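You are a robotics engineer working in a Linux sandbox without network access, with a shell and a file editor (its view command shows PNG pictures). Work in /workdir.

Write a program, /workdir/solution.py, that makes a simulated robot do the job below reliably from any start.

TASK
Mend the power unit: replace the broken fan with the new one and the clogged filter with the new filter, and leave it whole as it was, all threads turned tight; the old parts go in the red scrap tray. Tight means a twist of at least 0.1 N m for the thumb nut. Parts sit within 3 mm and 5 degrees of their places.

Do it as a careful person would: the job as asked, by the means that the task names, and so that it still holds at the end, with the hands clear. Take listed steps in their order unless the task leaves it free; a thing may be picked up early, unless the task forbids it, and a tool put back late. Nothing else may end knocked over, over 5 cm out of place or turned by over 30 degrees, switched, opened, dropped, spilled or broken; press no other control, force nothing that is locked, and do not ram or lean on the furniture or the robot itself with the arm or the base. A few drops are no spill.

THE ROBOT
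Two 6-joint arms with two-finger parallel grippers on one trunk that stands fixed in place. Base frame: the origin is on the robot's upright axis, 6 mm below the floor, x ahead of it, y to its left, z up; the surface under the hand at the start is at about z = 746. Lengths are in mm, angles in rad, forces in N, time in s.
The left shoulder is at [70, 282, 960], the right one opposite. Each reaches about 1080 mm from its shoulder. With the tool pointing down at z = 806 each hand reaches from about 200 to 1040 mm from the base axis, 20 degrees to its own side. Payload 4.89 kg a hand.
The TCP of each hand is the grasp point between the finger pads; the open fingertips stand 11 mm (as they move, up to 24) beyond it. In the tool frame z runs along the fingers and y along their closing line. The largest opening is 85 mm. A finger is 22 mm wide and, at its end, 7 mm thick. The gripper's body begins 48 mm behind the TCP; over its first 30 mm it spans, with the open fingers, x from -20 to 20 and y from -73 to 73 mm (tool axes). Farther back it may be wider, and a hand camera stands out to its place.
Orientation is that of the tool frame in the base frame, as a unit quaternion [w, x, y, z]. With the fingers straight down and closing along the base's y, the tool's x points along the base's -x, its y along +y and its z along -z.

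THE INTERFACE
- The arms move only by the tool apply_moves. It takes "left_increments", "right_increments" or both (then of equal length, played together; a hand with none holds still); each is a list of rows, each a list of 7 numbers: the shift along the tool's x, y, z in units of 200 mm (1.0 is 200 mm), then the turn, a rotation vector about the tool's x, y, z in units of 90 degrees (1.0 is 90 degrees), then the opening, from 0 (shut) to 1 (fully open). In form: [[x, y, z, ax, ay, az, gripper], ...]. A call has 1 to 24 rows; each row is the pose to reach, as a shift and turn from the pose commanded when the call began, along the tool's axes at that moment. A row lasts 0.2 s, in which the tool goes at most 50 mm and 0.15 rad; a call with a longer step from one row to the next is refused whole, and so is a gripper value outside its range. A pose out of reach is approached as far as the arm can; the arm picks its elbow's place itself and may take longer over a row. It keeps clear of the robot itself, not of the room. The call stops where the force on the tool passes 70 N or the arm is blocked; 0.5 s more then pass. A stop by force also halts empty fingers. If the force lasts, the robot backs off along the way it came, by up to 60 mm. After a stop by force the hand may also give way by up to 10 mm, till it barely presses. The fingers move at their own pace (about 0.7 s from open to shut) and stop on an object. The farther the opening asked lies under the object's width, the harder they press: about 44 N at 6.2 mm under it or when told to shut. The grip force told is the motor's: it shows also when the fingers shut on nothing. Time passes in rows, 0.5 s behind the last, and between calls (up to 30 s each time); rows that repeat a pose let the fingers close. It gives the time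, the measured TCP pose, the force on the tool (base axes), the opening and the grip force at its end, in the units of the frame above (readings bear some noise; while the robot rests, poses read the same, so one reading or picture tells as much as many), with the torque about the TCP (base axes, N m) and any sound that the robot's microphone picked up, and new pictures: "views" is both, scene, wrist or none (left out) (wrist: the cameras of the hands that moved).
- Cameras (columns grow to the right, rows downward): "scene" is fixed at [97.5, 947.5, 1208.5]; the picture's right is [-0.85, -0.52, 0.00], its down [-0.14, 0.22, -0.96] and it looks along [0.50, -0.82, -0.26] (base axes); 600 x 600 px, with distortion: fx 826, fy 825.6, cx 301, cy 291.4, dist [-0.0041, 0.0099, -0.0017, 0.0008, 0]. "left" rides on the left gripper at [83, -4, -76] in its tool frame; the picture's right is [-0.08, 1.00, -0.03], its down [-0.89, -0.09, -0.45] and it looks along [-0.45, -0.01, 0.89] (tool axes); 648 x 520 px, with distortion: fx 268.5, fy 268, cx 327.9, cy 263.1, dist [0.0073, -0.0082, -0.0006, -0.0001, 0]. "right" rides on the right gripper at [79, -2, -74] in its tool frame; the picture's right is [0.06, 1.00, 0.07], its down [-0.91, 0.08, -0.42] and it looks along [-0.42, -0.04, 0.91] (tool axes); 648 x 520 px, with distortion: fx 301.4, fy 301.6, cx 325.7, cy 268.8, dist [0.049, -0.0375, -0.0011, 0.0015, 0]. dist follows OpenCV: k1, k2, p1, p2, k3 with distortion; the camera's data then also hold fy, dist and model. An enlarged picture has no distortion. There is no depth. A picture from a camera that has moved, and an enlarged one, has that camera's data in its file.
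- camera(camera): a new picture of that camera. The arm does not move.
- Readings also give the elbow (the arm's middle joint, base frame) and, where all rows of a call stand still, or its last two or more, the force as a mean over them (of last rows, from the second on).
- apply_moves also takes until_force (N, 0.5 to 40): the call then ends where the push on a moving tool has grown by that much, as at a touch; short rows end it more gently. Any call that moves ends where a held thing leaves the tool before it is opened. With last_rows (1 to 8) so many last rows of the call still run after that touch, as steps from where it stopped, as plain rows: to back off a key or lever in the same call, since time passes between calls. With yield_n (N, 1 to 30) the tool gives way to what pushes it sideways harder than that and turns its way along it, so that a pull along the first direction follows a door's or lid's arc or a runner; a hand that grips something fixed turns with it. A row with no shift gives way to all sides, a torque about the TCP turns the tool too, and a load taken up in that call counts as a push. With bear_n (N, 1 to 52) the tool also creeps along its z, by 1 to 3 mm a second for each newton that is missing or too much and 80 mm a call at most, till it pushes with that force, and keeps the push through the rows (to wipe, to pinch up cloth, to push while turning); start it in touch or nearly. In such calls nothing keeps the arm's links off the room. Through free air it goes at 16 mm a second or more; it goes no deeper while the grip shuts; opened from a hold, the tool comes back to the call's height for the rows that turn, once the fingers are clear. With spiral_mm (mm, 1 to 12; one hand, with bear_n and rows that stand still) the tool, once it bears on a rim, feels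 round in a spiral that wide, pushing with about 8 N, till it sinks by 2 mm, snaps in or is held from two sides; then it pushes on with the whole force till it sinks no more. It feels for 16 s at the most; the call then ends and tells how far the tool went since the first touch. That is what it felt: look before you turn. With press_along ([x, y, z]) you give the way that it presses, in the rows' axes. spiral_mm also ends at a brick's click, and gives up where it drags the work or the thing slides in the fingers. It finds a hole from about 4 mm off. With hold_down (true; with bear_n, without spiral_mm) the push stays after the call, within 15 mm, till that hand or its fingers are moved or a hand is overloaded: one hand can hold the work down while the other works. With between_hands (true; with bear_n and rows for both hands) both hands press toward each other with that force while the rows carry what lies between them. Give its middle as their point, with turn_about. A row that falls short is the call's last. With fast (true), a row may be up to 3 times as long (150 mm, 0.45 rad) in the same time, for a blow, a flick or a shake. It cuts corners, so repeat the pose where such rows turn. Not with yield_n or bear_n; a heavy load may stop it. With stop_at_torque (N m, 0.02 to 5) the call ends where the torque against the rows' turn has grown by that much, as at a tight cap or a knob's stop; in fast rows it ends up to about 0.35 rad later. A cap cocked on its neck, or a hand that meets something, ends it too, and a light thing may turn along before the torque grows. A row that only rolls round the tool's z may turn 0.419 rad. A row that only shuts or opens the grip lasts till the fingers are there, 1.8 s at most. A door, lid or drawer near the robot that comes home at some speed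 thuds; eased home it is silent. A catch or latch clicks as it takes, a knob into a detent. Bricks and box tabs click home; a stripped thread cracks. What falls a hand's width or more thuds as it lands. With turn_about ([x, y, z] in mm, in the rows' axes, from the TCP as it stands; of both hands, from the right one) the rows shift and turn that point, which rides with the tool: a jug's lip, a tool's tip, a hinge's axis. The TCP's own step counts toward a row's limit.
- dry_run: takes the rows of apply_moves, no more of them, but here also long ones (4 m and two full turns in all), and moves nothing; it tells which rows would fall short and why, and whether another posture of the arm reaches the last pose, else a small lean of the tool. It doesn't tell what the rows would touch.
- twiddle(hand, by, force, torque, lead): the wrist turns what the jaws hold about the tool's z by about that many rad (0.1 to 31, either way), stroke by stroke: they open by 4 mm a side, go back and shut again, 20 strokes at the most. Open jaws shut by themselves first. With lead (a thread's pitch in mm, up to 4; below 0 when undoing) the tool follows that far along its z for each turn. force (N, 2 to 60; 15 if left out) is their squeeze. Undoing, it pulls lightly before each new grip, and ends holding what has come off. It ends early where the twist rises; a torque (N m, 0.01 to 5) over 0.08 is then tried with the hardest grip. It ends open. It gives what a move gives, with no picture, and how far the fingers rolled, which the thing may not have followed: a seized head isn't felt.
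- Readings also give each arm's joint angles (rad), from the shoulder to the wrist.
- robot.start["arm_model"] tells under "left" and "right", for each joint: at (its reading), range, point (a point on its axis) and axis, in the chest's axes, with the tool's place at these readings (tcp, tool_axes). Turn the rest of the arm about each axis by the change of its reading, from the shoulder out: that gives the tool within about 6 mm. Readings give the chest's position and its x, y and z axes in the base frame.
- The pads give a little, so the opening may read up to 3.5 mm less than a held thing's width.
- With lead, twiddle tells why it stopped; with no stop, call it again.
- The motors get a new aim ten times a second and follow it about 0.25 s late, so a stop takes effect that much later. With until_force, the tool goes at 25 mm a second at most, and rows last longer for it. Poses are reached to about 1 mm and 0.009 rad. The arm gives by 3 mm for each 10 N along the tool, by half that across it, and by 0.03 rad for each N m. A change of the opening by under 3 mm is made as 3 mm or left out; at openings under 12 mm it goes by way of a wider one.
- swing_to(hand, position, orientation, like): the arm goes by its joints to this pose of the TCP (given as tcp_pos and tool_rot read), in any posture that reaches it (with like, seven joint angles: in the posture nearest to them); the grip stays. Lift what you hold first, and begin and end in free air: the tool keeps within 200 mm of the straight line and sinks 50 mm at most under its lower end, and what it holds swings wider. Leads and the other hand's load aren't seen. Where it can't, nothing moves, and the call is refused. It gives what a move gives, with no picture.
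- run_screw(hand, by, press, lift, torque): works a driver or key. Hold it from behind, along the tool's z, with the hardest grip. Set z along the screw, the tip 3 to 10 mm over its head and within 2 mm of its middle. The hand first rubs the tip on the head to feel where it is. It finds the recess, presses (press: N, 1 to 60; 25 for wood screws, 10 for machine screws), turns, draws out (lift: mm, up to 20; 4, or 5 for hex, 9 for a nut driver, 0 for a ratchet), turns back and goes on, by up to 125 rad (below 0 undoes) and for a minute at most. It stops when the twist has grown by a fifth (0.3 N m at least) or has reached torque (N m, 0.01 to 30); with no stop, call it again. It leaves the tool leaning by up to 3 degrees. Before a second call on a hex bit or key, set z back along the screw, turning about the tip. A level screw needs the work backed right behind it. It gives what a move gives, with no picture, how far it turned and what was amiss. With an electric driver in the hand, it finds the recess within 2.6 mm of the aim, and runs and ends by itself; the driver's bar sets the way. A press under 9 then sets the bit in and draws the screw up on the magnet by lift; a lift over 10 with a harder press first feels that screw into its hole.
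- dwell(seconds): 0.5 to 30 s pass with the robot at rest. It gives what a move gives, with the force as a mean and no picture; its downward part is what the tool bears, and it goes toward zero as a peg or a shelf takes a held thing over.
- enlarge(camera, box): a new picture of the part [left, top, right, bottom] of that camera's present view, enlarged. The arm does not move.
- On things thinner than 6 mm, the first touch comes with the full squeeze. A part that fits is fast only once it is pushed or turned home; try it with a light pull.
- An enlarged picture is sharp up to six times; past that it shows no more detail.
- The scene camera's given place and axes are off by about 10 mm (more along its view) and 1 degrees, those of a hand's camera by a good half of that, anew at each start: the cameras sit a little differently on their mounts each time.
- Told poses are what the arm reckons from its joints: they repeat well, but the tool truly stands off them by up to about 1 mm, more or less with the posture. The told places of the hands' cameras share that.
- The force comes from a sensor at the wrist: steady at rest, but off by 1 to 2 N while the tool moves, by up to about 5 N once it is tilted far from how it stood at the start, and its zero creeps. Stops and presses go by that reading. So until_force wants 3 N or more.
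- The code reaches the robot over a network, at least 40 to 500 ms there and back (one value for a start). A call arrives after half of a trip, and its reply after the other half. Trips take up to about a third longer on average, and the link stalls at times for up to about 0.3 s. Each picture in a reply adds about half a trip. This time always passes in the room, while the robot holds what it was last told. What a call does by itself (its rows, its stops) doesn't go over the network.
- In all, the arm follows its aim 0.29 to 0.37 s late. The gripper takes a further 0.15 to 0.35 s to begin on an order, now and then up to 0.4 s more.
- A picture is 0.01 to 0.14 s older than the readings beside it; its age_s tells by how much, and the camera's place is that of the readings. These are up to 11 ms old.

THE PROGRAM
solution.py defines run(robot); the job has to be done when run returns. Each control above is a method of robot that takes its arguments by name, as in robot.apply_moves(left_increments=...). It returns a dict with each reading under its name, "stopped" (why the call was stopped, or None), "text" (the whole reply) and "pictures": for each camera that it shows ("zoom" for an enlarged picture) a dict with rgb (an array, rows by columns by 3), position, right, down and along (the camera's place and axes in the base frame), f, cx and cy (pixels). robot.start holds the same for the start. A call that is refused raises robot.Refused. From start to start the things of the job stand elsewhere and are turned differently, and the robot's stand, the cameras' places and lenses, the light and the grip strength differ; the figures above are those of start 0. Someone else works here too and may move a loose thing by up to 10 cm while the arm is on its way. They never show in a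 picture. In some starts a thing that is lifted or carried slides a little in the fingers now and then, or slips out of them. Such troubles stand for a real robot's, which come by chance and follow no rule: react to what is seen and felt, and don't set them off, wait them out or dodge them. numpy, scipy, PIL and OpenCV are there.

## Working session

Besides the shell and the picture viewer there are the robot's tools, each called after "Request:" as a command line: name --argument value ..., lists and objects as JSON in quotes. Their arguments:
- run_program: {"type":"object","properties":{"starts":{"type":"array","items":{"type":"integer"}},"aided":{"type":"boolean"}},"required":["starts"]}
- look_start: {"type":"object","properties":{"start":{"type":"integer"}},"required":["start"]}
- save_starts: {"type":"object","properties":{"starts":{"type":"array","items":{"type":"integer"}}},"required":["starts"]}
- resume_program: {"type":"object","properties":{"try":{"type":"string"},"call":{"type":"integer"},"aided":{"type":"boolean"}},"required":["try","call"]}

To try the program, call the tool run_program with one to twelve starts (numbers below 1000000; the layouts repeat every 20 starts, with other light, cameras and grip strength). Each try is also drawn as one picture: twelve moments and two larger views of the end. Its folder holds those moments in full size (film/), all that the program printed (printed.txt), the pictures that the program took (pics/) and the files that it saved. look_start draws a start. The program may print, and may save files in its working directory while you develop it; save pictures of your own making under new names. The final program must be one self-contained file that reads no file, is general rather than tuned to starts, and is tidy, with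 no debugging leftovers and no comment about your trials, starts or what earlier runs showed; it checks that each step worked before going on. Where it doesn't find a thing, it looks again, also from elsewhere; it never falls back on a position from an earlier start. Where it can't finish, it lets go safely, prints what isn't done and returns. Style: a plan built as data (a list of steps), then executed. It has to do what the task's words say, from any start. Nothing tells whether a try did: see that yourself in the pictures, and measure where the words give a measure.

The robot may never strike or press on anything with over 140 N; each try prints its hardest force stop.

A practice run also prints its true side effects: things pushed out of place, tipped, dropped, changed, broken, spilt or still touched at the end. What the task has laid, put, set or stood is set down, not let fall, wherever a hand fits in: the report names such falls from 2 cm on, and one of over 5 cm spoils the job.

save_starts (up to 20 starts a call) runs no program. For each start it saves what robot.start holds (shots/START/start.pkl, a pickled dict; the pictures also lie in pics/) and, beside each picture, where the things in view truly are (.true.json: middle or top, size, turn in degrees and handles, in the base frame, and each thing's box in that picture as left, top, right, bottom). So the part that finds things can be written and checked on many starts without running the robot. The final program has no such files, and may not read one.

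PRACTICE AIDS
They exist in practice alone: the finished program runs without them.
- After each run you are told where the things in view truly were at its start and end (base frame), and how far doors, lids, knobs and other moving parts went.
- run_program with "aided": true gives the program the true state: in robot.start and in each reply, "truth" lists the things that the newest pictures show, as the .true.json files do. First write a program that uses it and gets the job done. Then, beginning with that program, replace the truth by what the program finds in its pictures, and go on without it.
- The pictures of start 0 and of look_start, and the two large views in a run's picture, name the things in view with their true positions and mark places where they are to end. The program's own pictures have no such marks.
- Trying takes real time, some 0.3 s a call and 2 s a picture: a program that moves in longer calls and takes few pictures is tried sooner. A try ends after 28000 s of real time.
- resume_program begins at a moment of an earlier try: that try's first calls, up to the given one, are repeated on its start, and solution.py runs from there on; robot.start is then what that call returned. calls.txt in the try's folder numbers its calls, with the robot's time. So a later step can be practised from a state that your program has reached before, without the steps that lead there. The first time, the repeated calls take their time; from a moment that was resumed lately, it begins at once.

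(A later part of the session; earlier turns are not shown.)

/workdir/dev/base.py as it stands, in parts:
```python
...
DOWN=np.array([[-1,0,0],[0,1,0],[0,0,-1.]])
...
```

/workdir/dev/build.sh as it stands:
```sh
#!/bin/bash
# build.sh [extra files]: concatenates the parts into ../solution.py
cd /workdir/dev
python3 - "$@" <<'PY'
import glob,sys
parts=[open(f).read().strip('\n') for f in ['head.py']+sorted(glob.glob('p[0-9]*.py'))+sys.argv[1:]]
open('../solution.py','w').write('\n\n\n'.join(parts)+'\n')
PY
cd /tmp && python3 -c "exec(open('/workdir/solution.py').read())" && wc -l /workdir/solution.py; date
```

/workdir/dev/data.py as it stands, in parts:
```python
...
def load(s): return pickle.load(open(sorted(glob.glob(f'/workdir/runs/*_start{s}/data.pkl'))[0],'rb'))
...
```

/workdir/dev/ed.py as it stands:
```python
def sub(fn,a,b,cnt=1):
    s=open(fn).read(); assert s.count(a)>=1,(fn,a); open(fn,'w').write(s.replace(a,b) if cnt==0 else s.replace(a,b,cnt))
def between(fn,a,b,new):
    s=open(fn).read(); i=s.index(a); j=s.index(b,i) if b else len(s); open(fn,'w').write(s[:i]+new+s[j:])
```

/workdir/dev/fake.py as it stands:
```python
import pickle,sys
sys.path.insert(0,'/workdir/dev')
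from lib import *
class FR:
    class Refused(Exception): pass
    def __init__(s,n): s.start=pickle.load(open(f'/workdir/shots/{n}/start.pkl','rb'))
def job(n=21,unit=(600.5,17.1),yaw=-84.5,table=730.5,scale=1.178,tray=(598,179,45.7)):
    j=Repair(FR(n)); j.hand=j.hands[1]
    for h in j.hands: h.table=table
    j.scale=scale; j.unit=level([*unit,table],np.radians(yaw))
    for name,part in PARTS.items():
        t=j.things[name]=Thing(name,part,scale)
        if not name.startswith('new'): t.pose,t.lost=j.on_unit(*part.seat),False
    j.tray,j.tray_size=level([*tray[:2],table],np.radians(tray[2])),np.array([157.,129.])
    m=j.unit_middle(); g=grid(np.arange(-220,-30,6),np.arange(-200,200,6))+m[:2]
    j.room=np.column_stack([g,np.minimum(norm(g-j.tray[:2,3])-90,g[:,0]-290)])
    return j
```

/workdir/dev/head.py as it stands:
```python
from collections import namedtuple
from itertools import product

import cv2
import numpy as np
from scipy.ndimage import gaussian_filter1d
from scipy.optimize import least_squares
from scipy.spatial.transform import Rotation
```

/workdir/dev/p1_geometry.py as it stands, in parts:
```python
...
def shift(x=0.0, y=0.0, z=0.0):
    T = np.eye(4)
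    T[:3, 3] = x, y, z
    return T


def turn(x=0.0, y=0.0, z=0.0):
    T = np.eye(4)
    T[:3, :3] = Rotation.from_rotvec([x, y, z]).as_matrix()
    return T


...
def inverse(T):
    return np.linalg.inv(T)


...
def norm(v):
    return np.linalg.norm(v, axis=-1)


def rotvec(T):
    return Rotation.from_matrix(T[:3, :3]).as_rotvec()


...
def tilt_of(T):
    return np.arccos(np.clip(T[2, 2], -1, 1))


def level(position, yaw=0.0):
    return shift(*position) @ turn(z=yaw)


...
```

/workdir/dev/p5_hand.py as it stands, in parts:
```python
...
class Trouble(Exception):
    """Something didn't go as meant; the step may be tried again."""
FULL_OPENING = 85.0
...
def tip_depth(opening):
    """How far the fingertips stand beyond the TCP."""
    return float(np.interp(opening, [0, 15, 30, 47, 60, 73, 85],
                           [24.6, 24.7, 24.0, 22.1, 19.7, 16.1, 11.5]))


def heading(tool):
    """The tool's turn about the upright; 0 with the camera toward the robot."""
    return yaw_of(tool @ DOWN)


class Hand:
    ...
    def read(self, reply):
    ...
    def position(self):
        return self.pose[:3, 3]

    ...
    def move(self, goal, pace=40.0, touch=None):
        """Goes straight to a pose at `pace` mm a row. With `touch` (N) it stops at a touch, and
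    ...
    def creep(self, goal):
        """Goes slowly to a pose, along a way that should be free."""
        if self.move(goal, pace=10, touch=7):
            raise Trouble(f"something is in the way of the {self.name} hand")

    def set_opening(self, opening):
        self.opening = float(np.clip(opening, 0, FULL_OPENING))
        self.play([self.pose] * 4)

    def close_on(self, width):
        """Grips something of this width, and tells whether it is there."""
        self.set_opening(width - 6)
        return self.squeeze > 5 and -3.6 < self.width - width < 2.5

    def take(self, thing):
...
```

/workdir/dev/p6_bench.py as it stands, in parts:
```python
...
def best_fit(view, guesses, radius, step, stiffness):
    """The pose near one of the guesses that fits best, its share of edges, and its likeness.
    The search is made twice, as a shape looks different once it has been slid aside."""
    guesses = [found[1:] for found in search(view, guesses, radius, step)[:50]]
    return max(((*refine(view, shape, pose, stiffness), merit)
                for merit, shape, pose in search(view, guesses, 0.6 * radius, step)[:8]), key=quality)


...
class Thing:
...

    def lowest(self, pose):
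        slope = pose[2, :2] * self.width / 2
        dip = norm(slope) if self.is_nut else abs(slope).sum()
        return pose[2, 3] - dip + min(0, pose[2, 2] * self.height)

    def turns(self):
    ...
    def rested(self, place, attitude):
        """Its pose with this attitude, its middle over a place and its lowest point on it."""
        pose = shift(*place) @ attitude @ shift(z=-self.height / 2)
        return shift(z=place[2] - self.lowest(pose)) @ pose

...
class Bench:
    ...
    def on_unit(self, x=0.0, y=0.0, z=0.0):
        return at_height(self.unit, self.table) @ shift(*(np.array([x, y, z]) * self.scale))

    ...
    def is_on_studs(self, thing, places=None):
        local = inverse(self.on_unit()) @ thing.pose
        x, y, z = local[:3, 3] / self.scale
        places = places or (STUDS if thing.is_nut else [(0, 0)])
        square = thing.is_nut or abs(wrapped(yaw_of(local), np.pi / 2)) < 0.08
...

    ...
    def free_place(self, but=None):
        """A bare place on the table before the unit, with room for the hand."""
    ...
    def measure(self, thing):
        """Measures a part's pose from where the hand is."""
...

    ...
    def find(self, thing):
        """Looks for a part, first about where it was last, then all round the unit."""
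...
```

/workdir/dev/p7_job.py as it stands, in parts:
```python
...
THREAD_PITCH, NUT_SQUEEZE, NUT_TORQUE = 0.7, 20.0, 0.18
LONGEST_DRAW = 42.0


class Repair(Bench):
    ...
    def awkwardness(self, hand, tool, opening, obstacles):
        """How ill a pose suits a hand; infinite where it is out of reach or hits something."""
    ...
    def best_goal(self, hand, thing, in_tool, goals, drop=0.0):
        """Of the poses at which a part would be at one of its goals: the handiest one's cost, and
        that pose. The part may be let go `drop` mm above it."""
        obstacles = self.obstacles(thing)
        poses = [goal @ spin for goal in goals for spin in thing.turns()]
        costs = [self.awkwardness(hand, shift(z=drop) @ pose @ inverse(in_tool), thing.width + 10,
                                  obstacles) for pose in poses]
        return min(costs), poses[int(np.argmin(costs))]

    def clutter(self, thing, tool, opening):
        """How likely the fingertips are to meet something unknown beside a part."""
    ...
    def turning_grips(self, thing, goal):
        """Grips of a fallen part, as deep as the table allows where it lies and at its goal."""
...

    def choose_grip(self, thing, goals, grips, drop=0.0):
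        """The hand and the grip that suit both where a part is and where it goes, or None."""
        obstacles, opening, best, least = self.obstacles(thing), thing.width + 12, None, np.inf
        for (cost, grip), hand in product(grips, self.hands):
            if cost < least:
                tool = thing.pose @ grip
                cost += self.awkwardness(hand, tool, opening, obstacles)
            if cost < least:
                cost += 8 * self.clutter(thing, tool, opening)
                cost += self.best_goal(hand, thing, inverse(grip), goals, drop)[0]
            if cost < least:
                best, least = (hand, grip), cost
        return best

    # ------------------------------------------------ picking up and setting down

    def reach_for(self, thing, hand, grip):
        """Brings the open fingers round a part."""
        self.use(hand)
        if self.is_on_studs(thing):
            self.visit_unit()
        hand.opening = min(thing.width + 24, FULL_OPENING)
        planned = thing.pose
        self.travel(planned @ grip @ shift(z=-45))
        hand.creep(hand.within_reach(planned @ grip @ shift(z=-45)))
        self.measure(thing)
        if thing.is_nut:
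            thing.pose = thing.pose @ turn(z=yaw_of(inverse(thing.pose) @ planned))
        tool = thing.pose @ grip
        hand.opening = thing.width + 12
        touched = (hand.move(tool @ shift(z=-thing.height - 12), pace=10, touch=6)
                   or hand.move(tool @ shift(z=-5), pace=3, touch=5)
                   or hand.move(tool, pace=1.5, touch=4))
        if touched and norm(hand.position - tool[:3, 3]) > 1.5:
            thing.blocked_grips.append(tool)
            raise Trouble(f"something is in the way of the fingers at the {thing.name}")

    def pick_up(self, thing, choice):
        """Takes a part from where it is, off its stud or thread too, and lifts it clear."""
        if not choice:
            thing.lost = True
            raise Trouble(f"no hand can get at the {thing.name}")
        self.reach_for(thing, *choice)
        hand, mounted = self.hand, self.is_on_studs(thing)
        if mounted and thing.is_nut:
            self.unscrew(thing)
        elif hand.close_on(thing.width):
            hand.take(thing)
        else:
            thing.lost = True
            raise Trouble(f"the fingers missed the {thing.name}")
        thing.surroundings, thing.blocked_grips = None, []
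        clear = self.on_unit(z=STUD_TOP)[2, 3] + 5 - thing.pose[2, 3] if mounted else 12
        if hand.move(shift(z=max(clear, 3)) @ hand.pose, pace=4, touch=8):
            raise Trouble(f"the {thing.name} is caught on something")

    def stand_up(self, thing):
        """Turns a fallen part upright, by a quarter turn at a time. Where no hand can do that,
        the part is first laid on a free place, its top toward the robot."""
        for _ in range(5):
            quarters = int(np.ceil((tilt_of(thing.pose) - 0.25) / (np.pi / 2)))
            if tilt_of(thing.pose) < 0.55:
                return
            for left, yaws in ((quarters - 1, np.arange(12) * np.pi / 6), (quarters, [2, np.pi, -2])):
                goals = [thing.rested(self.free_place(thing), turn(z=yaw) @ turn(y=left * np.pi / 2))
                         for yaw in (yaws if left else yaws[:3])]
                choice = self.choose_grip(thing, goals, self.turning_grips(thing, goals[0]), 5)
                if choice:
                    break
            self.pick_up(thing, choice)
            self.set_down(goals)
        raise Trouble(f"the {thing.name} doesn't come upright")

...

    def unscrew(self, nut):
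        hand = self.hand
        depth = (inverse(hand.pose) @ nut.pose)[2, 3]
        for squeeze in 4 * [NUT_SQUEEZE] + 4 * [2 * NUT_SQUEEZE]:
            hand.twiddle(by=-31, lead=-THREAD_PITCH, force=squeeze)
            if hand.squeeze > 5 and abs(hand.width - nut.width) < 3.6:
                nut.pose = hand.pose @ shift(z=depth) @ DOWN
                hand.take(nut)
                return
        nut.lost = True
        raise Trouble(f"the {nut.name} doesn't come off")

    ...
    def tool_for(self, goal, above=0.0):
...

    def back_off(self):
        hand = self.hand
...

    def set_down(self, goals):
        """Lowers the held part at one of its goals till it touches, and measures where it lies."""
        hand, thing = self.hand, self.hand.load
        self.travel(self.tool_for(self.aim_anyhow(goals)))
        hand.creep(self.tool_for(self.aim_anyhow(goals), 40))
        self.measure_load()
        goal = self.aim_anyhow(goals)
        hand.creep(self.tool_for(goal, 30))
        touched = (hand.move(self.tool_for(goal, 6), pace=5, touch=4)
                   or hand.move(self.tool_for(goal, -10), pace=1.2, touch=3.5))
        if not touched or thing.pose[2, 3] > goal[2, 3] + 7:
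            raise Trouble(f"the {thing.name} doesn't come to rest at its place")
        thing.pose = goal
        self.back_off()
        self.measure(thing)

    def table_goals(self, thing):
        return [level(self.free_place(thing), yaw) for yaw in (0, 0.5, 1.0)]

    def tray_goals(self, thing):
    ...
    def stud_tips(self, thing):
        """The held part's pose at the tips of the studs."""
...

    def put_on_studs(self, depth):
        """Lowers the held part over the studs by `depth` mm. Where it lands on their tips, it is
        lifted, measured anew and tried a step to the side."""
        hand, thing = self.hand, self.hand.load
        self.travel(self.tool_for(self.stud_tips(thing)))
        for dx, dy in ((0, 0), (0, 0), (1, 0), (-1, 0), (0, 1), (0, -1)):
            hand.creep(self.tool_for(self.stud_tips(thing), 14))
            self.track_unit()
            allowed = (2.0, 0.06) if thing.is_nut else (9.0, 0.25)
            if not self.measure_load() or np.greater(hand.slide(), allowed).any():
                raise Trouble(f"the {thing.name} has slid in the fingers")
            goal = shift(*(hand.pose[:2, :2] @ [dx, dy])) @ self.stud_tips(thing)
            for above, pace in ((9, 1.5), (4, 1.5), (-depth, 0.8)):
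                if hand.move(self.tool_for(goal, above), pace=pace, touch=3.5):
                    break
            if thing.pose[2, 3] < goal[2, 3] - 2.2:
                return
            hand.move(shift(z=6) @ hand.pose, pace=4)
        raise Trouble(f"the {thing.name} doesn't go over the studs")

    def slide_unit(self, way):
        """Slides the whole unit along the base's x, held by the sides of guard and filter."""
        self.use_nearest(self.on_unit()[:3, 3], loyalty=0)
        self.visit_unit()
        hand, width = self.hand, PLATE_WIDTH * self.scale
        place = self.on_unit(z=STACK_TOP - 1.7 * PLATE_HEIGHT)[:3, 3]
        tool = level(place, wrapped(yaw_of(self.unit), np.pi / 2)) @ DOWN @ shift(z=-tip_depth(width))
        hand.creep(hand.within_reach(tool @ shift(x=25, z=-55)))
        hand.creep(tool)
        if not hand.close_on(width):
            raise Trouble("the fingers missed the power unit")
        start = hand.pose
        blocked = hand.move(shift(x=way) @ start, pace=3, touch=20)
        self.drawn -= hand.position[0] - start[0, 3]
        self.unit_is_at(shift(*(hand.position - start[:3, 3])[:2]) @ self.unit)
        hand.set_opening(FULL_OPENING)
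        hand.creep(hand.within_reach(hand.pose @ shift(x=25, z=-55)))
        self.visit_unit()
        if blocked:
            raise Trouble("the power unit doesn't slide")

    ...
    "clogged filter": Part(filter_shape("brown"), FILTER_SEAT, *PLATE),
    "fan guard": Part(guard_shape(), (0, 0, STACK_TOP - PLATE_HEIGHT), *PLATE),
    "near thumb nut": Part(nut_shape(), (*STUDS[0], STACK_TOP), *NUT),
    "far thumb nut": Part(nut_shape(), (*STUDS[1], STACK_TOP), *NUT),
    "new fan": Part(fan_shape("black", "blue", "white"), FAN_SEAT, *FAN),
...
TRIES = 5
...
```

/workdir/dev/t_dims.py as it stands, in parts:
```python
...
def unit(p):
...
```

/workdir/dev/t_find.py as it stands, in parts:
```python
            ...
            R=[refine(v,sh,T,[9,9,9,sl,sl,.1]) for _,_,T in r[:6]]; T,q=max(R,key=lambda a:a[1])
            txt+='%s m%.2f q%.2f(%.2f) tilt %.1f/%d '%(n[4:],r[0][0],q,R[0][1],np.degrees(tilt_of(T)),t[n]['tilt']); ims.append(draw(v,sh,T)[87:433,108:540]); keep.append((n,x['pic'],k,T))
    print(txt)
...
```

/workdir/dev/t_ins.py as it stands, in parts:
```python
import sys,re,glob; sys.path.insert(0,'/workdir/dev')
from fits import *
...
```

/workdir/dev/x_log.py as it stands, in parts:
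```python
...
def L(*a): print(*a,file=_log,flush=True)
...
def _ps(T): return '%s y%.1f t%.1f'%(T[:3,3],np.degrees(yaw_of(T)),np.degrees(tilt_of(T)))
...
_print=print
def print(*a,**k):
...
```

```bash
cd /workdir/dev
python3 - <<'E'
from ed import *
between('p7_job.py','        for dx, dy in ((0, 0), (0, 0), (1, 0)','            hand.creep(self.tool_for(self.stud_tips(thing), 14))','''        for step in 0.7 * np.array([(0, 0), (0, 0), (0, 0), (1, 0), (-1, 0), (0, 1), (0, -1)]):
''')
between('p7_job.py','            goal = shift(*(hand.pose[:2, :2] @ [dx, dy]))','            hand.move(shift(z=6) @ hand.pose, pace=4)','''            goal = shift(*step) @ self.stud_tips(thing)
            hand.move(self.tool_for(goal, 6), pace=1.5, touch=3.5)
            for push in (4, 8):
                hand.move(self.tool_for(goal, -depth), pace=0.8, touch=push)
                if thing.pose[2, 3] < goal[2, 3] - 2.8:
                    return
''')
sub('p7_job.py','pace=3, touch=20)','pace=3, touch=28)')
sub('p6_bench.py','''    def lowest(self, pose):
        slope = pose[2, :2] * self.width / 2
        dip = norm(slope) if self.is_nut else abs(slope).sum()
        return pose[2, 3] - dip + min(0, pose[2, 2] * self.height)
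''','''    def span(self, way):
        """Its size along a direction of its own frame."""
        return self.width * (norm(way[:2]) if self.is_nut else abs(way[:2]).sum()) + self.height * abs(way[2])

    def lowest(self, pose):
        return pose[2, 3] + (pose[2, 2] * self.height - self.span(pose[2, :3])) / 2
''')
sub('p5_hand.py','''    def close_on(self, width):
        """Grips something of this width, and tells whether it is there."""
        self.set_opening(width - 6)
        return self.squeeze > 5 and -3.6 < self.width - width < 2.5
''','''    def close_on(self, *widths):
        """Grips something whose width lies in this range, and tells whether it is there."""
        self.set_opening(min(widths) - 6)
        return self.squeeze > 5 and min(widths) - 3.6 < self.width < max(widths) + 2.5
''')
sub('p7_job.py','''        costs = [self.awkwardness(hand, shift(z=drop) @ pose @ inverse(in_tool), thing.width + 10,
                                  obstacles) for pose in poses]
''','''        costs = [self.awkwardness(hand, shift(z=drop) @ pose @ inverse(in_tool),
                                  thing.span(in_tool[1, :3]) + 10, obstacles) for pose in poses]
''')
between('p7_job.py','    def choose_grip','    # ------------------------------------------------ picking up','''    def loose_grips(self, thing):
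        """Grips from above in any direction, square to a part's sides or not, for one in a corner."""
        x, y, z = thing.middle
        side = min(thing.pose[:3, :2].T, key=lambda axis: abs(axis[2]))
        grips = []
        for yaw, pitch, offset in product(np.arctan2(side[1], side[0]) + np.arange(24) * np.pi / 12,
                                          (0, -0.25, 0.25, -0.5, 0.5), (0, -0.3, 0.3)):
            tip = max(z - 8, thing.lowest(thing.pose) + 1.2 + 11 * abs(np.sin(pitch)))
            grip = (inverse(thing.pose) @ level([x, y, tip], yaw) @ shift(x=offset * thing.width)
                    @ turn(y=pitch) @ DOWN)
            span = thing.span(grip[:3, 1])
            grips.append((10 * abs(span / thing.width - 1) + 3 * abs(pitch) + 3 * abs(offset),
                          grip @ shift(z=-tip_depth(min(span, thing.width)))))
        return grips

    def choose_grip(self, thing, goals, grips, drop=0.0):
        """The hand and the grip that suit both where a part is and where it goes, or None."""
        obstacles, best, least = self.obstacles(thing), None, np.inf
        for (cost, grip), hand in product(sorted(grips, key=lambda grip: grip[0]), self.hands):
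            tool, opening = thing.pose @ grip, thing.span(grip[:3, 1]) + 12
            if cost < least:
                cost += self.awkwardness(hand, tool, opening, obstacles)
            if cost < least:
                cost += 8 * self.clutter(thing, tool, opening)
                cost += self.best_goal(hand, thing, inverse(grip), goals, drop)[0]
            if cost < least:
                best, least = (hand, grip), cost
        return best

''')
sub('p7_job.py','''        hand.opening = min(thing.width + 24, FULL_OPENING)
        planned = thing.pose
''','''        planned, span = thing.pose, thing.span(grip[:3, 1])
        hand.opening = min(span + 24, FULL_OPENING)
''')
sub('p7_job.py','''        hand.opening = thing.width + 12
        touched = (hand.move(tool @ shift(z=-thing.height - 12), pace=10, touch=6)
''','''        hand.opening = min(span + 12, FULL_OPENING)
        touched = (hand.move(tool @ shift(z=-min(thing.span(grip[:3, 2]) + 12, 40)), pace=10, touch=6)
''')
between('p7_job.py','    def pick_up','        if mounted and thing.is_nut:','''    def pick_up(self, thing, hand, grip):
        """Takes a part from where it is, off its stud or thread too, and lifts it clear."""
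        self.reach_for(thing, hand, grip)
        mounted = self.is_on_studs(thing)
''')
sub('p7_job.py','elif hand.close_on(thing.width):','elif hand.close_on(thing.width, thing.span(grip[:3, 1])):')
between('p7_job.py','    def stand_up','    def unscrew','''    def set_right(self, thing):
        """Lays a fallen part on a free place, a quarter turn nearer to upright where a hand can do
        that, or else with its top toward the robot."""
        def goals_at(tilt, yaws):
            return [thing.rested(place, turn(z=yaw) @ turn(y=tilt)) for yaw in (yaws if tilt else yaws[:3])]

        place, choice = self.free_place(thing), None
        tilt = np.ceil((tilt_of(thing.pose) - STEEPEST) / (np.pi / 2)) * np.pi / 2
        if tilt:
            goals = goals_at(tilt - np.pi / 2, np.arange(12) * np.pi / 6)
            choice = self.choose_grip(thing, goals, self.turning_grips(thing, goals[0]), 5)
        if not choice:
            goals = goals_at(tilt, [np.pi, 2.2, -2.2])
            choice = self.choose_grip(thing, goals, self.loose_grips(thing), 5)
        if not choice:
            thing.lost = True
            raise Trouble(f"no hand can get at the {thing.name}")
        self.pick_up(thing, *choice)
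        self.set_down(goals)

    def fetch(self, thing, goals):
        """Picks a part up so that it can be put at one of its goals."""
        for _ in range(7):
            choice = tilt_of(thing.pose) < STEEPEST and self.choose_grip(thing, goals, self.grips(thing))
            if choice:
                self.pick_up(thing, *choice)
                return
            self.set_right(thing)
        raise Trouble(f"the {thing.name} doesn't come upright")

''')
sub('p7_job.py','LONGEST_DRAW = 42.0\n','LONGEST_DRAW = 42.0\nSTEEPEST = 0.55\n')
sub('p7_job.py','''        thing.pose = goal
        self.back_off()
        self.measure(thing)
''','''        thing.pose = goal
        self.back_off()
        try:
            self.measure(thing)
        except Trouble:
            self.find(thing)
''')
E
cat > /tmp/t.py <<'E'
import sys; sys.path.insert(0,'/workdir/dev')
from fake import *
import time
from multiprocessing import Pool
def one(seed):
    rng=np.random.default_rng(seed)
    j=job(20,(834.5,22),-114.2,745.9,1.17,(854,182,104)) if seed%2 else job()
    name=['near thumb nut','near thumb nut','fan guard','new fan'][seed//2%4]
    for n in ('near thumb nut','far thumb nut'): j.things[n].lost=True
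    t=j.things[name]; t.lost=False
    tilt=rng.choice([0,np.pi/2,np.pi/2,np.pi]) if t.is_nut else rng.choice([0,0,np.pi/2])
    A=turn(z=rng.uniform(0,6.3))@turn(y=tilt); side=rng.integers(4)
    nrm=[(0,-1,0),(1,0,0),(-1,0,0),(0,1,0)][side]; n=j.unit[:3,:3]@nrm
    x0,x1,y0,y1=CASE; p=[(rng.uniform(x0,x1),y0-2),(x1,rng.uniform(y0,y1)),(x0,rng.uniform(y0,y1)),(rng.uniform(x0,x1),y1)][side]
    t.pose=t.rested(j.on_unit(*p)[:3,3]+n*(t.span(A[:3,:3].T@n)/2+.3),A)
    out=[]
    class Done(Exception): pass
    def pick(t,h,g):
        T=t.pose@g; out.append('%s tilt %.0f head %.0f span %.1f'%(h.name,np.degrees(tilt_of(T@DOWN)),np.degrees(heading(T)),t.span(g[:3,1]))); raise Done
    j.pick_up=pick; t0=time.time()
    try: j.fetch(t,[j.on_unit(*t.seat)])
    except Done: pass
    except Trouble as e: out.append('FAIL')
    return 'far' if seed%2 else 'near',name[-5:],'side',side,'tilt %.1f'%tilt,out[0],'%.1fs'%(time.time()-t0)
R=Pool(2).map(one,range(96))
for r in R[:10]+[r for r in R if r[5]=='FAIL']: print(*r)
print(max(float(r[-1][:-1]) for r in R))
E
python3 /tmp/t.py
```

```text
near b nut side 2 tilt 3.1 FAIL 0.5s
far b nut side 2 tilt 1.6 FAIL 0.4s
near b nut side 1 tilt 3.1 right tilt 14 head 78 span 14.7 0.6s
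far b nut side 0 tilt 3.1 right tilt 29 head -20 span 14.6 0.6s
near guard side 3 tilt 1.6 right tilt 14 head 5 span 47.1 0.2s
far guard side 3 tilt 1.6 left tilt 14 head -23 span 38.4 0.3s
near w fan side 2 tilt 0.0 right tilt 0 head -116 span 64.4 0.6s
far w fan side 2 tilt 1.6 left tilt 14 head 24 span 39.6 0.4s
near b nut side 1 tilt 1.6 right tilt 29 head 86 span 14.1 0.3s
far b nut side 3 tilt 1.6 right tilt 14 head -31 span 20.3 0.4s
near b nut side 2 tilt 3.1 FAIL 0.5s
far b nut side 2 tilt 1.6 FAIL 0.4s
near b nut side 3 tilt 3.1 FAIL 0.6s
far w fan side 2 tilt 1.6 FAIL 0.3s
far b nut side 3 tilt 1.6 FAIL 0.3s
far w fan side 3 tilt 0.0 FAIL 0.2s
near b nut side 2 tilt 1.6 FAIL 0.5s
far b nut side 3 tilt 1.6 FAIL 0.3s
near b nut side 3 tilt 3.1 FAIL 0.6s
far b nut side 3 tilt 1.6 FAIL 0.3s
far b nut side 2 tilt 0.0 FAIL 0.5s
far b nut side 2 tilt 3.1 FAIL 0.5s
near b nut side 3 tilt 3.1 FAIL 0.6s
far w fan side 3 tilt 0.0 FAIL 0.2s
0.8
```

```bash
cd /workdir/dev && sed -i 's/(0, -0.25, 0.25, -0.5, 0.5), (0, -0.3, 0.3)):/(0, -0.25, 0.25, -0.45, 0.45), (0, -0.3, 0.3, -0.5, 0.5)):/' p7_job.py && python3 /tmp/t.py | tail -n +11
cat > x_drop.py <<'E'
# stress test: opens the fingers at random while a part is carried
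_rng=[None]; _left=[DROPS]
_play=Hand.play
def _dplay(s,poses,**o):
    if _rng[0] is None: _rng[0]=np.random.default_rng(int(abs(s.lens['f']*1000+s.lens['cx']*10))+SEED)
    r=_rng[0]; way=norm(poses[-1][:3,3]-s.position)
    if s.load and _left[0] and way>8 and r.random()<(RATE_NUT if s.load.is_nut else RATE)*(2 if norm(poses[-1][:2,3]-s.position[:2])>30 else 1):
        _left[0]-=1; k=r.integers(len(poses)); L('   DROP',s.load.name,_ps(poses[k]@DOWN))
        steps=[inverse(s.pose)@p for p in (list(poses)+3*[poses[-1]])[:min(24,k+5)]]
        rows=[[*(t[:3,3]/200).tolist(),*(rotvec(t)/(np.pi/2)).tolist(),float(s.opening+14*(i>=k-2))/85] for i,t in enumerate(steps)]
        s.read(s.robot.apply_moves(**{s.name+'_increments':rows},**o)); s.opening+=14; poses=[s.pose]*2; o={}
    return _play(s,poses,**o)
Hand.play=_dplay
def print(*a,**k):
    if 'file' in k: _print(*a,**k)
    else:
        L('!!!',*a)
        if 'slipped' not in a[0]: _print(' '.join(a)[:110])
E
echo 'DROPS,RATE,RATE_NUT,SEED=5,.07,.12,0; TRIES=7' > /tmp/cfg.py; ./build.sh x_log.py /tmp/cfg.py x_drop.py
```

```text
near b nut side 2 tilt 3.1 FAIL 0.9s
far b nut side 2 tilt 1.6 FAIL 0.6s
far w fan side 2 tilt 1.6 FAIL 0.5s
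far b nut side 3 tilt 1.6 FAIL 0.5s
far w fan side 3 tilt 0.0 FAIL 0.4s
near b nut side 2 tilt 1.6 FAIL 0.9s
far b nut side 3 tilt 1.6 FAIL 0.4s
far b nut side 3 tilt 1.6 FAIL 0.4s
far b nut side 2 tilt 0.0 FAIL 0.7s
far b nut side 2 tilt 3.1 FAIL 0.7s
far w fan side 3 tilt 0.0 FAIL 0.4s
1.1
1676 /workdir/solution.py
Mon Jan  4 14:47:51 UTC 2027
```

Request:
run_program --starts '[205,213,217,218,200,206,207,212]' --aided true

```text
start 205: the program ran to its end; ended at 1344 s after 368 calls; force stops 0; side effects: none; picture: runs/016_start205/film.png
truly, at the start (base frame, mm): new fan middle [739.0, -136.0, 745.0], turned 15.0 degrees; new filter middle [585.0, -209.0, 748.0], turned -110.0 degrees; fan guard middle [707.0, 53.0, 828.0], turned -87.0 degrees; thumb nut middle [685.0, 72.0, 840.0], turned 122.0 degrees; thumb nut middle [728.0, 34.0, 840.0], turned -163.0 degrees; broken fan middle [707.0, 53.0, 805.0], turned -87.0 degrees; clogged filter middle [707.0, 53.0, 820.0], turned -87.0 degrees; red scrap tray top [737.0, 206.0, 739.0], turned 67.0 degrees; filter rest middle [603.0, -237.0, 741.0], turned -84.0 degrees; red scrap tray middle [737.0, 206.0, 748.0], turned -113.0 degrees; vented power unit middle [707.0, 28.0, 788.0], turned -87.0 degrees
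truly, at the end (base frame, mm): new fan middle [706.0, 53.0, 805.0], turned 4.0 degrees; new filter middle [706.0, 53.0, 820.0], turned -86.0 degrees; fan guard middle [706.0, 52.0, 828.0], turned -86.0 degrees; thumb nut middle [684.0, 72.0, 839.0], turned 15.0 degrees; thumb nut middle [728.0, 34.0, 839.0], turned -118.0 degrees; broken fan middle [724.0, 176.0, 749.0], turned 157.0 degrees; clogged filter middle [750.0, 236.0, 743.0], turned -23.0 degrees; red scrap tray top [737.0, 206.0, 739.0], turned 67.0 degrees; blue data lead middle [748.0, 495.0, 738.0]; filter rest middle [603.0, -237.0, 741.0], turned -84.0 degrees; green plug middle [746.0, 613.0, 740.0], turned -47.0 degrees
The power unit is mended.

start 213: the program ran to its end; ended at 1836 s after 757 calls; force stops 0; side effects: none; picture: runs/016_start213/film.png
truly, at the start (base frame, mm): new fan middle [675.0, -326.0, 750.0], turned -23.0 degrees; new filter middle [675.0, -108.0, 751.0], turned -112.0 degrees; fan guard middle [643.0, 61.0, 831.0], turned -80.0 degrees; thumb nut middle [619.0, 77.0, 843.0], turned -80.0 degrees; thumb nut middle [666.0, 44.0, 843.0], turned -80.0 degrees; broken fan middle [643.0, 61.0, 809.0], turned -80.0 degrees; clogged filter middle [643.0, 61.0, 823.0], turned -80.0 degrees; red scrap tray top [642.0, 250.0, 744.0], turned 117.0 degrees; filter rest middle [637.0, -91.0, 746.0], turned -138.0 degrees; red scrap tray middle [642.0, 250.0, 753.0], turned -63.0 degrees; leaflet middle [875.0, -27.0, 865.0], turned -97.0 degrees; vented power unit middle [646.0, 37.0, 792.0], turned -80.0 degrees
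truly, at the end (base frame, mm): new fan middle [643.0, 61.0, 809.0], turned 100.0 degrees; new filter middle [643.0, 61.0, 823.0], turned -80.0 degrees; fan guard middle [643.0, 60.0, 831.0], turned -80.0 degrees; thumb nut middle [510.0, 37.0, 748.0], turned -174.0 degrees; thumb nut middle [666.0, 44.0, 843.0], turned -77.0 degrees; broken fan middle [626.0, 280.0, 754.0], turned -153.0 degrees; clogged filter middle [656.0, 220.0, 748.0], turned 117.0 degrees; red scrap tray top [642.0, 250.0, 744.0], turned 117.0 degrees; red scrap tray middle [642.0, 250.0, 753.0], turned -63.0 degrees; blue data lead middle [772.0, 519.0, 742.0]
screw on the near thumb nut: the near thumb nut isn't where it was
screw on the near thumb nut: the near thumb nut isn't where it was
screw on the near thumb nut: the near thumb nut isn't where it was
screw on the near thumb nut: the near thumb nut isn't where it was
screw on the near thumb nut: the near thumb nut isn't where it was
screw on the near thumb nut: the near thumb nut isn't where it was
Not done: screw on the near thumb nut; have the power unit where it stood; see that the clogged filter is stil

start 217: the program ran to its end; ended at 661 s after 218 calls; force stops 0; side effects: none; picture: runs/016_start217/film.png
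truly, at the start (base frame, mm): new fan middle [714.0, -176.0, 755.0], turned 18.0 degrees; new filter middle [836.0, -196.0, 759.0], turned -118.0 degrees; fan guard middle [727.0, -33.0, 834.0], turned -99.0 degrees; thumb nut middle [711.0, -11.0, 845.0], turned -99.0 degrees; thumb nut middle [743.0, -56.0, 845.0], turned -99.0 degrees; broken fan middle [727.0, -33.0, 813.0], turned -99.0 degrees; clogged filter middle [727.0, -33.0, 826.0], turned -99.0 degrees; red scrap tray top [691.0, 173.0, 749.0], turned 97.0 degrees; red scrap tray middle [691.0, 173.0, 758.0], turned -83.0 degrees; filter rest middle [813.0, -178.0, 752.0], turned -136.0 degrees; vented power unit middle [723.0, -56.0, 796.0], turned -99.0 degrees; blue data lead middle [686.0, 408.0, 748.0]
truly, at the end (base frame, mm): new fan middle [714.0, -176.0, 755.0], turned 18.0 degrees; new filter middle [836.0, -196.0, 759.0], turned -118.0 degrees; fan guard middle [727.0, -33.0, 834.0], turned -99.0 degrees; thumb nut middle [713.0, -8.0, 850.0], turned -98.0 degrees; thumb nut middle [743.0, -56.0, 845.0], turned -99.0 degrees; broken fan middle [727.0, -33.0, 813.0], turned -99.0 degrees; clogged filter middle [727.0, -33.0, 826.0], turned -99.0 degrees; red scrap tray top [691.0, 173.0, 749.0], turned 97.0 degrees; blue data lead middle [686.0, 408.0, 748.0]; blue plug middle [752.0, 500.0, 751.0], turned -35.0 degrees; blue plug middle [787.0, 373.0, 751.0], turned -86.0 degrees
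take off the near thumb nut: the near thumb nut isn't where it was
take off the near thumb nut: the near thumb nut isn't where it was
take off the near thumb nut: the near thumb nut isn't where it was
take off the near thumb nut: the near thumb nut isn't where it was
take off the near thumb nut: the near thumb nut isn't where it was
take off the near thumb nut: the near thumb nut isn't where it was
Not done: take off the near thumb nut; take off the far thumb nut; take off the fan guard; put the clogged fil

start 218: the program ran to its end; ended at 638 s after 198 calls; force stops 0; side effects: bad unit was pushed out of place; worn filter was dropped, not set down; picture: runs/016_start218/film.png
truly, at the start (base frame, mm): new fan middle [677.0, -289.0, 747.0], turned -174.0 degrees; new filter middle [656.0, -218.0, 748.0], turned -80.0 degrees; fan guard middle [661.0, -4.0, 822.0], turned -114.0 degrees; thumb nut middle [652.0, 21.0, 834.0], turned 162.0 degrees; thumb nut middle [671.0, -29.0, 834.0], turned -10.0 degrees; broken fan middle [661.0, -4.0, 802.0], turned -114.0 degrees; clogged filter middle [661.0, -4.0, 815.0], turned -114.0 degrees; red scrap tray top [719.0, 144.0, 741.0], turned 86.0 degrees; filter rest middle [689.0, -205.0, 743.0], turned -98.0 degrees; red scrap tray middle [719.0, 144.0, 751.0], turned -94.0 degrees; vented power unit middle [651.0, -24.0, 786.0], turned -114.0 degrees; blue data lead middle [776.0, 370.0, 740.0]; blue plug middle [852.0, 376.0, 742.0], turned -48.0 degrees
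truly, at the end (base frame, mm): new fan middle [677.0, -289.0, 747.0], turned -174.0 degrees; new filter middle [656.0, -218.0, 748.0], turned -80.0 degrees; fan guard middle [523.0, -103.0, 741.0], turned -90.0 degrees; thumb nut middle [508.0, -31.0, 744.0], turned 58.0 degrees; thumb nut middle [500.0, 36.0, 744.0], turned 137.0 degrees; broken fan middle [564.0, 13.0, 806.0], turned -164.0 degrees; clogged filter middle [562.0, 16.0, 820.0], turned -174.0 degrees; red scrap tray top [719.0, 144.0, 741.0], turned 86.0 degrees; blue data lead middle [776.0, 370.0, 740.0]
put the clogged filter in the scrap tray: the clogged filter is caught on something
put the clogged filter in the scrap tray: the power unit isn't where it was
put the clogged filter in the scrap tray: the power unit isn't where it was
put the clogged filter in the scrap tray: the power unit isn't where it was
put the clogged filter in the scrap tray: the power unit isn't where it was
Not done: put the clogged filter in the scrap tray; put the broken fan in the scrap tray; fit the new fan; fit

start 200: the program ran to its end; ended at 1290 s after 436 calls; force stops 0; side effects: none; picture: runs/016_start200/film.png
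truly, at the start (base frame, mm): new fan middle [715.0, -201.0, 755.0], turned -3.0 degrees; new filter middle [873.0, -230.0, 750.0], turned -102.0 degrees; fan guard middle [874.0, 21.0, 831.0], turned -115.0 degrees; thumb nut middle [865.0, 46.0, 843.0], turned 31.0 degrees; thumb nut middle [883.0, -4.0, 843.0], turned 118.0 degrees; broken fan middle [874.0, 21.0, 811.0], turned -115.0 degrees; clogged filter middle [874.0, 21.0, 824.0], turned -115.0 degrees; red scrap tray top [854.0, 182.0, 750.0], turned 104.0 degrees; red scrap tray middle [854.0, 182.0, 760.0], turned -76.0 degrees; blue data lead middle [985.0, 392.0, 749.0]; vented power unit middle [864.0, 1.0, 795.0], turned -115.0 degrees
truly, at the end (base frame, mm): new fan middle [873.0, 22.0, 811.0], turned -115.0 degrees; new filter middle [874.0, 21.0, 824.0], turned -115.0 degrees; fan guard middle [873.0, 22.0, 831.0], turned -115.0 degrees; thumb nut middle [864.0, 46.0, 842.0], turned -35.0 degrees; thumb nut middle [882.0, -3.0, 842.0], turned -83.0 degrees; broken fan middle [845.0, 215.0, 760.0], turned -166.0 degrees; clogged filter middle [862.0, 148.0, 754.0], turned -166.0 degrees; red scrap tray top [854.0, 182.0, 750.0], turned 104.0 degrees
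The power unit is mended.

start 206: the program ran to its end; ended at 1358 s after 393 calls; force stops 0; side effects: none; picture: runs/016_start206/film.png
truly, at the start (base frame, mm): new fan middle [605.0, 77.0, 740.0], turned -173.0 degrees; new filter middle [574.0, -131.0, 741.0], turned -99.0 degrees; fan guard middle [501.0, 47.0, 815.0], turned -98.0 degrees; thumb nut middle [486.0, 68.0, 826.0], turned -98.0 degrees; thumb nut middle [517.0, 26.0, 827.0], turned 62.0 degrees; broken fan middle [501.0, 47.0, 795.0], turned -98.0 degrees; clogged filter middle [501.0, 47.0, 808.0], turned -98.0 degrees; red scrap tray top [524.0, 225.0, 735.0], turned 85.0 degrees; red scrap tray middle [524.0, 225.0, 744.0], turned -95.0 degrees; blue data lead middle [586.0, 435.0, 734.0]; filter rest middle [527.0, -134.0, 737.0], turned -131.0 degrees; blue plug middle [695.0, 443.0, 736.0], turned -50.0 degrees; vented power unit middle [497.0, 26.0, 779.0], turned -98.0 degrees; blue plug middle [610.0, 550.0, 736.0], turned -37.0 degrees; leaflet middle [812.0, 10.0, 862.0], turned -77.0 degrees; green plug middle [609.0, 601.0, 736.0], turned -61.0 degrees
truly, at the end (base frame, mm): new fan middle [502.0, 48.0, 795.0], turned 172.0 degrees; new filter middle [501.0, 48.0, 808.0], turned -98.0 degrees; fan guard middle [502.0, 48.0, 815.0], turned -98.0 degrees; thumb nut middle [486.0, 69.0, 826.0], turned 128.0 degrees; thumb nut middle [517.0, 27.0, 826.0], turned 156.0 degrees; broken fan middle [527.0, 258.0, 744.0], turned -5.0 degrees; clogged filter middle [521.0, 190.0, 739.0], turned -5.0 degrees; red scrap tray top [524.0, 225.0, 735.0], turned 85.0 degrees; blue data lead middle [586.0, 435.0, 734.0]; blue plug middle [610.0, 550.0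, 736.0], turned -37.0 degrees; green plug middle [609.0, 601.0, 736.0], turned -61.0 degrees; blue plug middle [695.0, 443.0, 736.0], turned -50.0 degrees; red scrap tray middle [524.0, 225.0, 744.0], turned -95.0 degrees
The power unit is mended.

start 207: the program ran to its end; ended at 1169 s after 344 calls; force stops 0; side effects: none; picture: runs/016_start207/film.png
truly, at the start (base frame, mm): new fan middle [450.0, 112.0, 747.0], turned -17.0 degrees; new filter middle [499.0, 6.0, 751.0], turned -62.0 degrees; fan guard middle [575.0, 220.0, 823.0], turned -63.0 degrees; thumb nut middle [550.0, 228.0, 834.0], turned -63.0 degrees; thumb nut middle [600.0, 212.0, 835.0], turned 179.0 degrees; broken fan middle [575.0, 220.0, 803.0], turned -63.0 degrees; clogged filter middle [575.0, 220.0, 816.0], turned -63.0 degrees; red scrap tray top [578.0, 392.0, 742.0], turned 105.0 degrees; filter rest middle [487.0, 31.0, 743.0], turned -19.0 degrees; vented power unit middle [585.0, 199.0, 787.0], turned -63.0 degrees; blue data lead middle [527.0, 657.0, 740.0]; red scrap tray middle [578.0, 392.0, 751.0], turned -75.0 degrees; blue plug middle [558.0, 731.0, 742.0], turned -33.0 degrees; leaflet middle [818.0, 235.0, 869.0], turned -86.0 degrees; blue plug middle [604.0, 728.0, 742.0], turned -44.0 degrees
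truly, at the end (base frame, mm): new fan middle [574.0, 219.0, 803.0], turned 28.0 degrees; new filter middle [574.0, 220.0, 816.0], turned 29.0 degrees; fan guard middle [573.0, 220.0, 823.0], turned -61.0 degrees; thumb nut middle [548.0, 227.0, 834.0], turned -114.0 degrees; thumb nut middle [599.0, 212.0, 834.0], turned 145.0 degrees; broken fan middle [571.0, 422.0, 751.0], turned -165.0 degrees; clogged filter middle [586.0, 361.0, 746.0], turned -165.0 degrees; red scrap tray top [578.0, 392.0, 742.0], turned 105.0 degrees; red scrap tray middle [578.0, 392.0, 751.0], turned -75.0 degrees; blue data lead middle [527.0, 657.0, 740.0]; blue plug middle [558.0, 731.0, 742.0], turned -33.0 degrees; vented power unit middle [583.0, 199.0, 787.0], turned -62.0 degrees; blue plug middle [604.0, 728.0, 742.0], turned -44.0 degrees
The power unit is mended.

start 212: the program ran to its end; ended at 890 s after 303 calls; force stops 0; side effects: worn filter was dropped, not set down; picture: runs/016_start212/film.png
truly, at the start (base frame, mm): new fan middle [492.0, -98.0, 749.0], turned -122.0 degrees; new filter middle [443.0, -223.0, 743.0], turned -134.0 degrees; fan guard middle [574.0, 51.0, 832.0], turned -101.0 degrees; thumb nut middle [558.0, 75.0, 844.0], turned -101.0 degrees; thumb nut middle [590.0, 27.0, 844.0], turned 80.0 degrees; broken fan middle [574.0, 51.0, 810.0], turned -101.0 degrees; clogged filter middle [574.0, 51.0, 824.0], turned -101.0 degrees; red scrap tray top [668.0, 196.0, 743.0], turned 101.0 degrees; red scrap tray middle [668.0, 196.0, 751.0], turned -79.0 degrees; vented power unit middle [568.0, 27.0, 792.0], turned -101.0 degrees; filter rest middle [427.0, -286.0, 745.0], turned -88.0 degrees; blue plug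 middle [745.0, 445.0, 744.0], turned -106.0 degrees; blue data lead middle [664.0, 510.0, 742.0]; leaflet middle [843.0, -82.0, 869.0], turned -94.0 degrees; blue plug middle [750.0, 501.0, 744.0], turned -129.0 degrees; green plug middle [732.0, 588.0, 744.0], turned -87.0 degrees
truly, at the end (base frame, mm): new fan middle [492.0, -98.0, 749.0], turned -122.0 degrees; new filter middle [443.0, -223.0, 743.0], turned -134.0 degrees; thumb nut middle [433.0, 27.0, 747.0], turned 89.0 degrees; broken fan middle [573.0, 51.0, 810.0], turned -101.0 degrees; clogged filter middle [668.0, 165.0, 747.0], turned 163.0 degrees; red scrap tray top [668.0, 196.0, 743.0], turned 101.0 degrees; blue data lead middle [664.0, 510.0, 742.0]; filter rest middle [427.0, -286.0, 745.0], turned -88.0 degrees; blue plug middle [745.0, 445.0, 744.0], turned -106.0 degrees; blue plug middle [750.0, 501.0, 744.0], turned -129.0 degrees; green plug middle [732.0, 588.0, 744.0], turned -87.0 degrees
put the clogged filter in the scrap tray: something is in the way of the fingers at the clogged filter
put the clogged filter in the scrap tray: something is in the way of the fingers at the clogged filter
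put the clogged filter in the scrap tray: the fingers missed the clogged filter
put the clogged filter in the scrap tray: the fingers missed the clogged filter
put the clogged filter in the scrap tray: no hand can get at the clogged filter
Not done: put the clogged filter in the scrap tray; put the broken fan in the scrap tray; fit the new fan; fit
```

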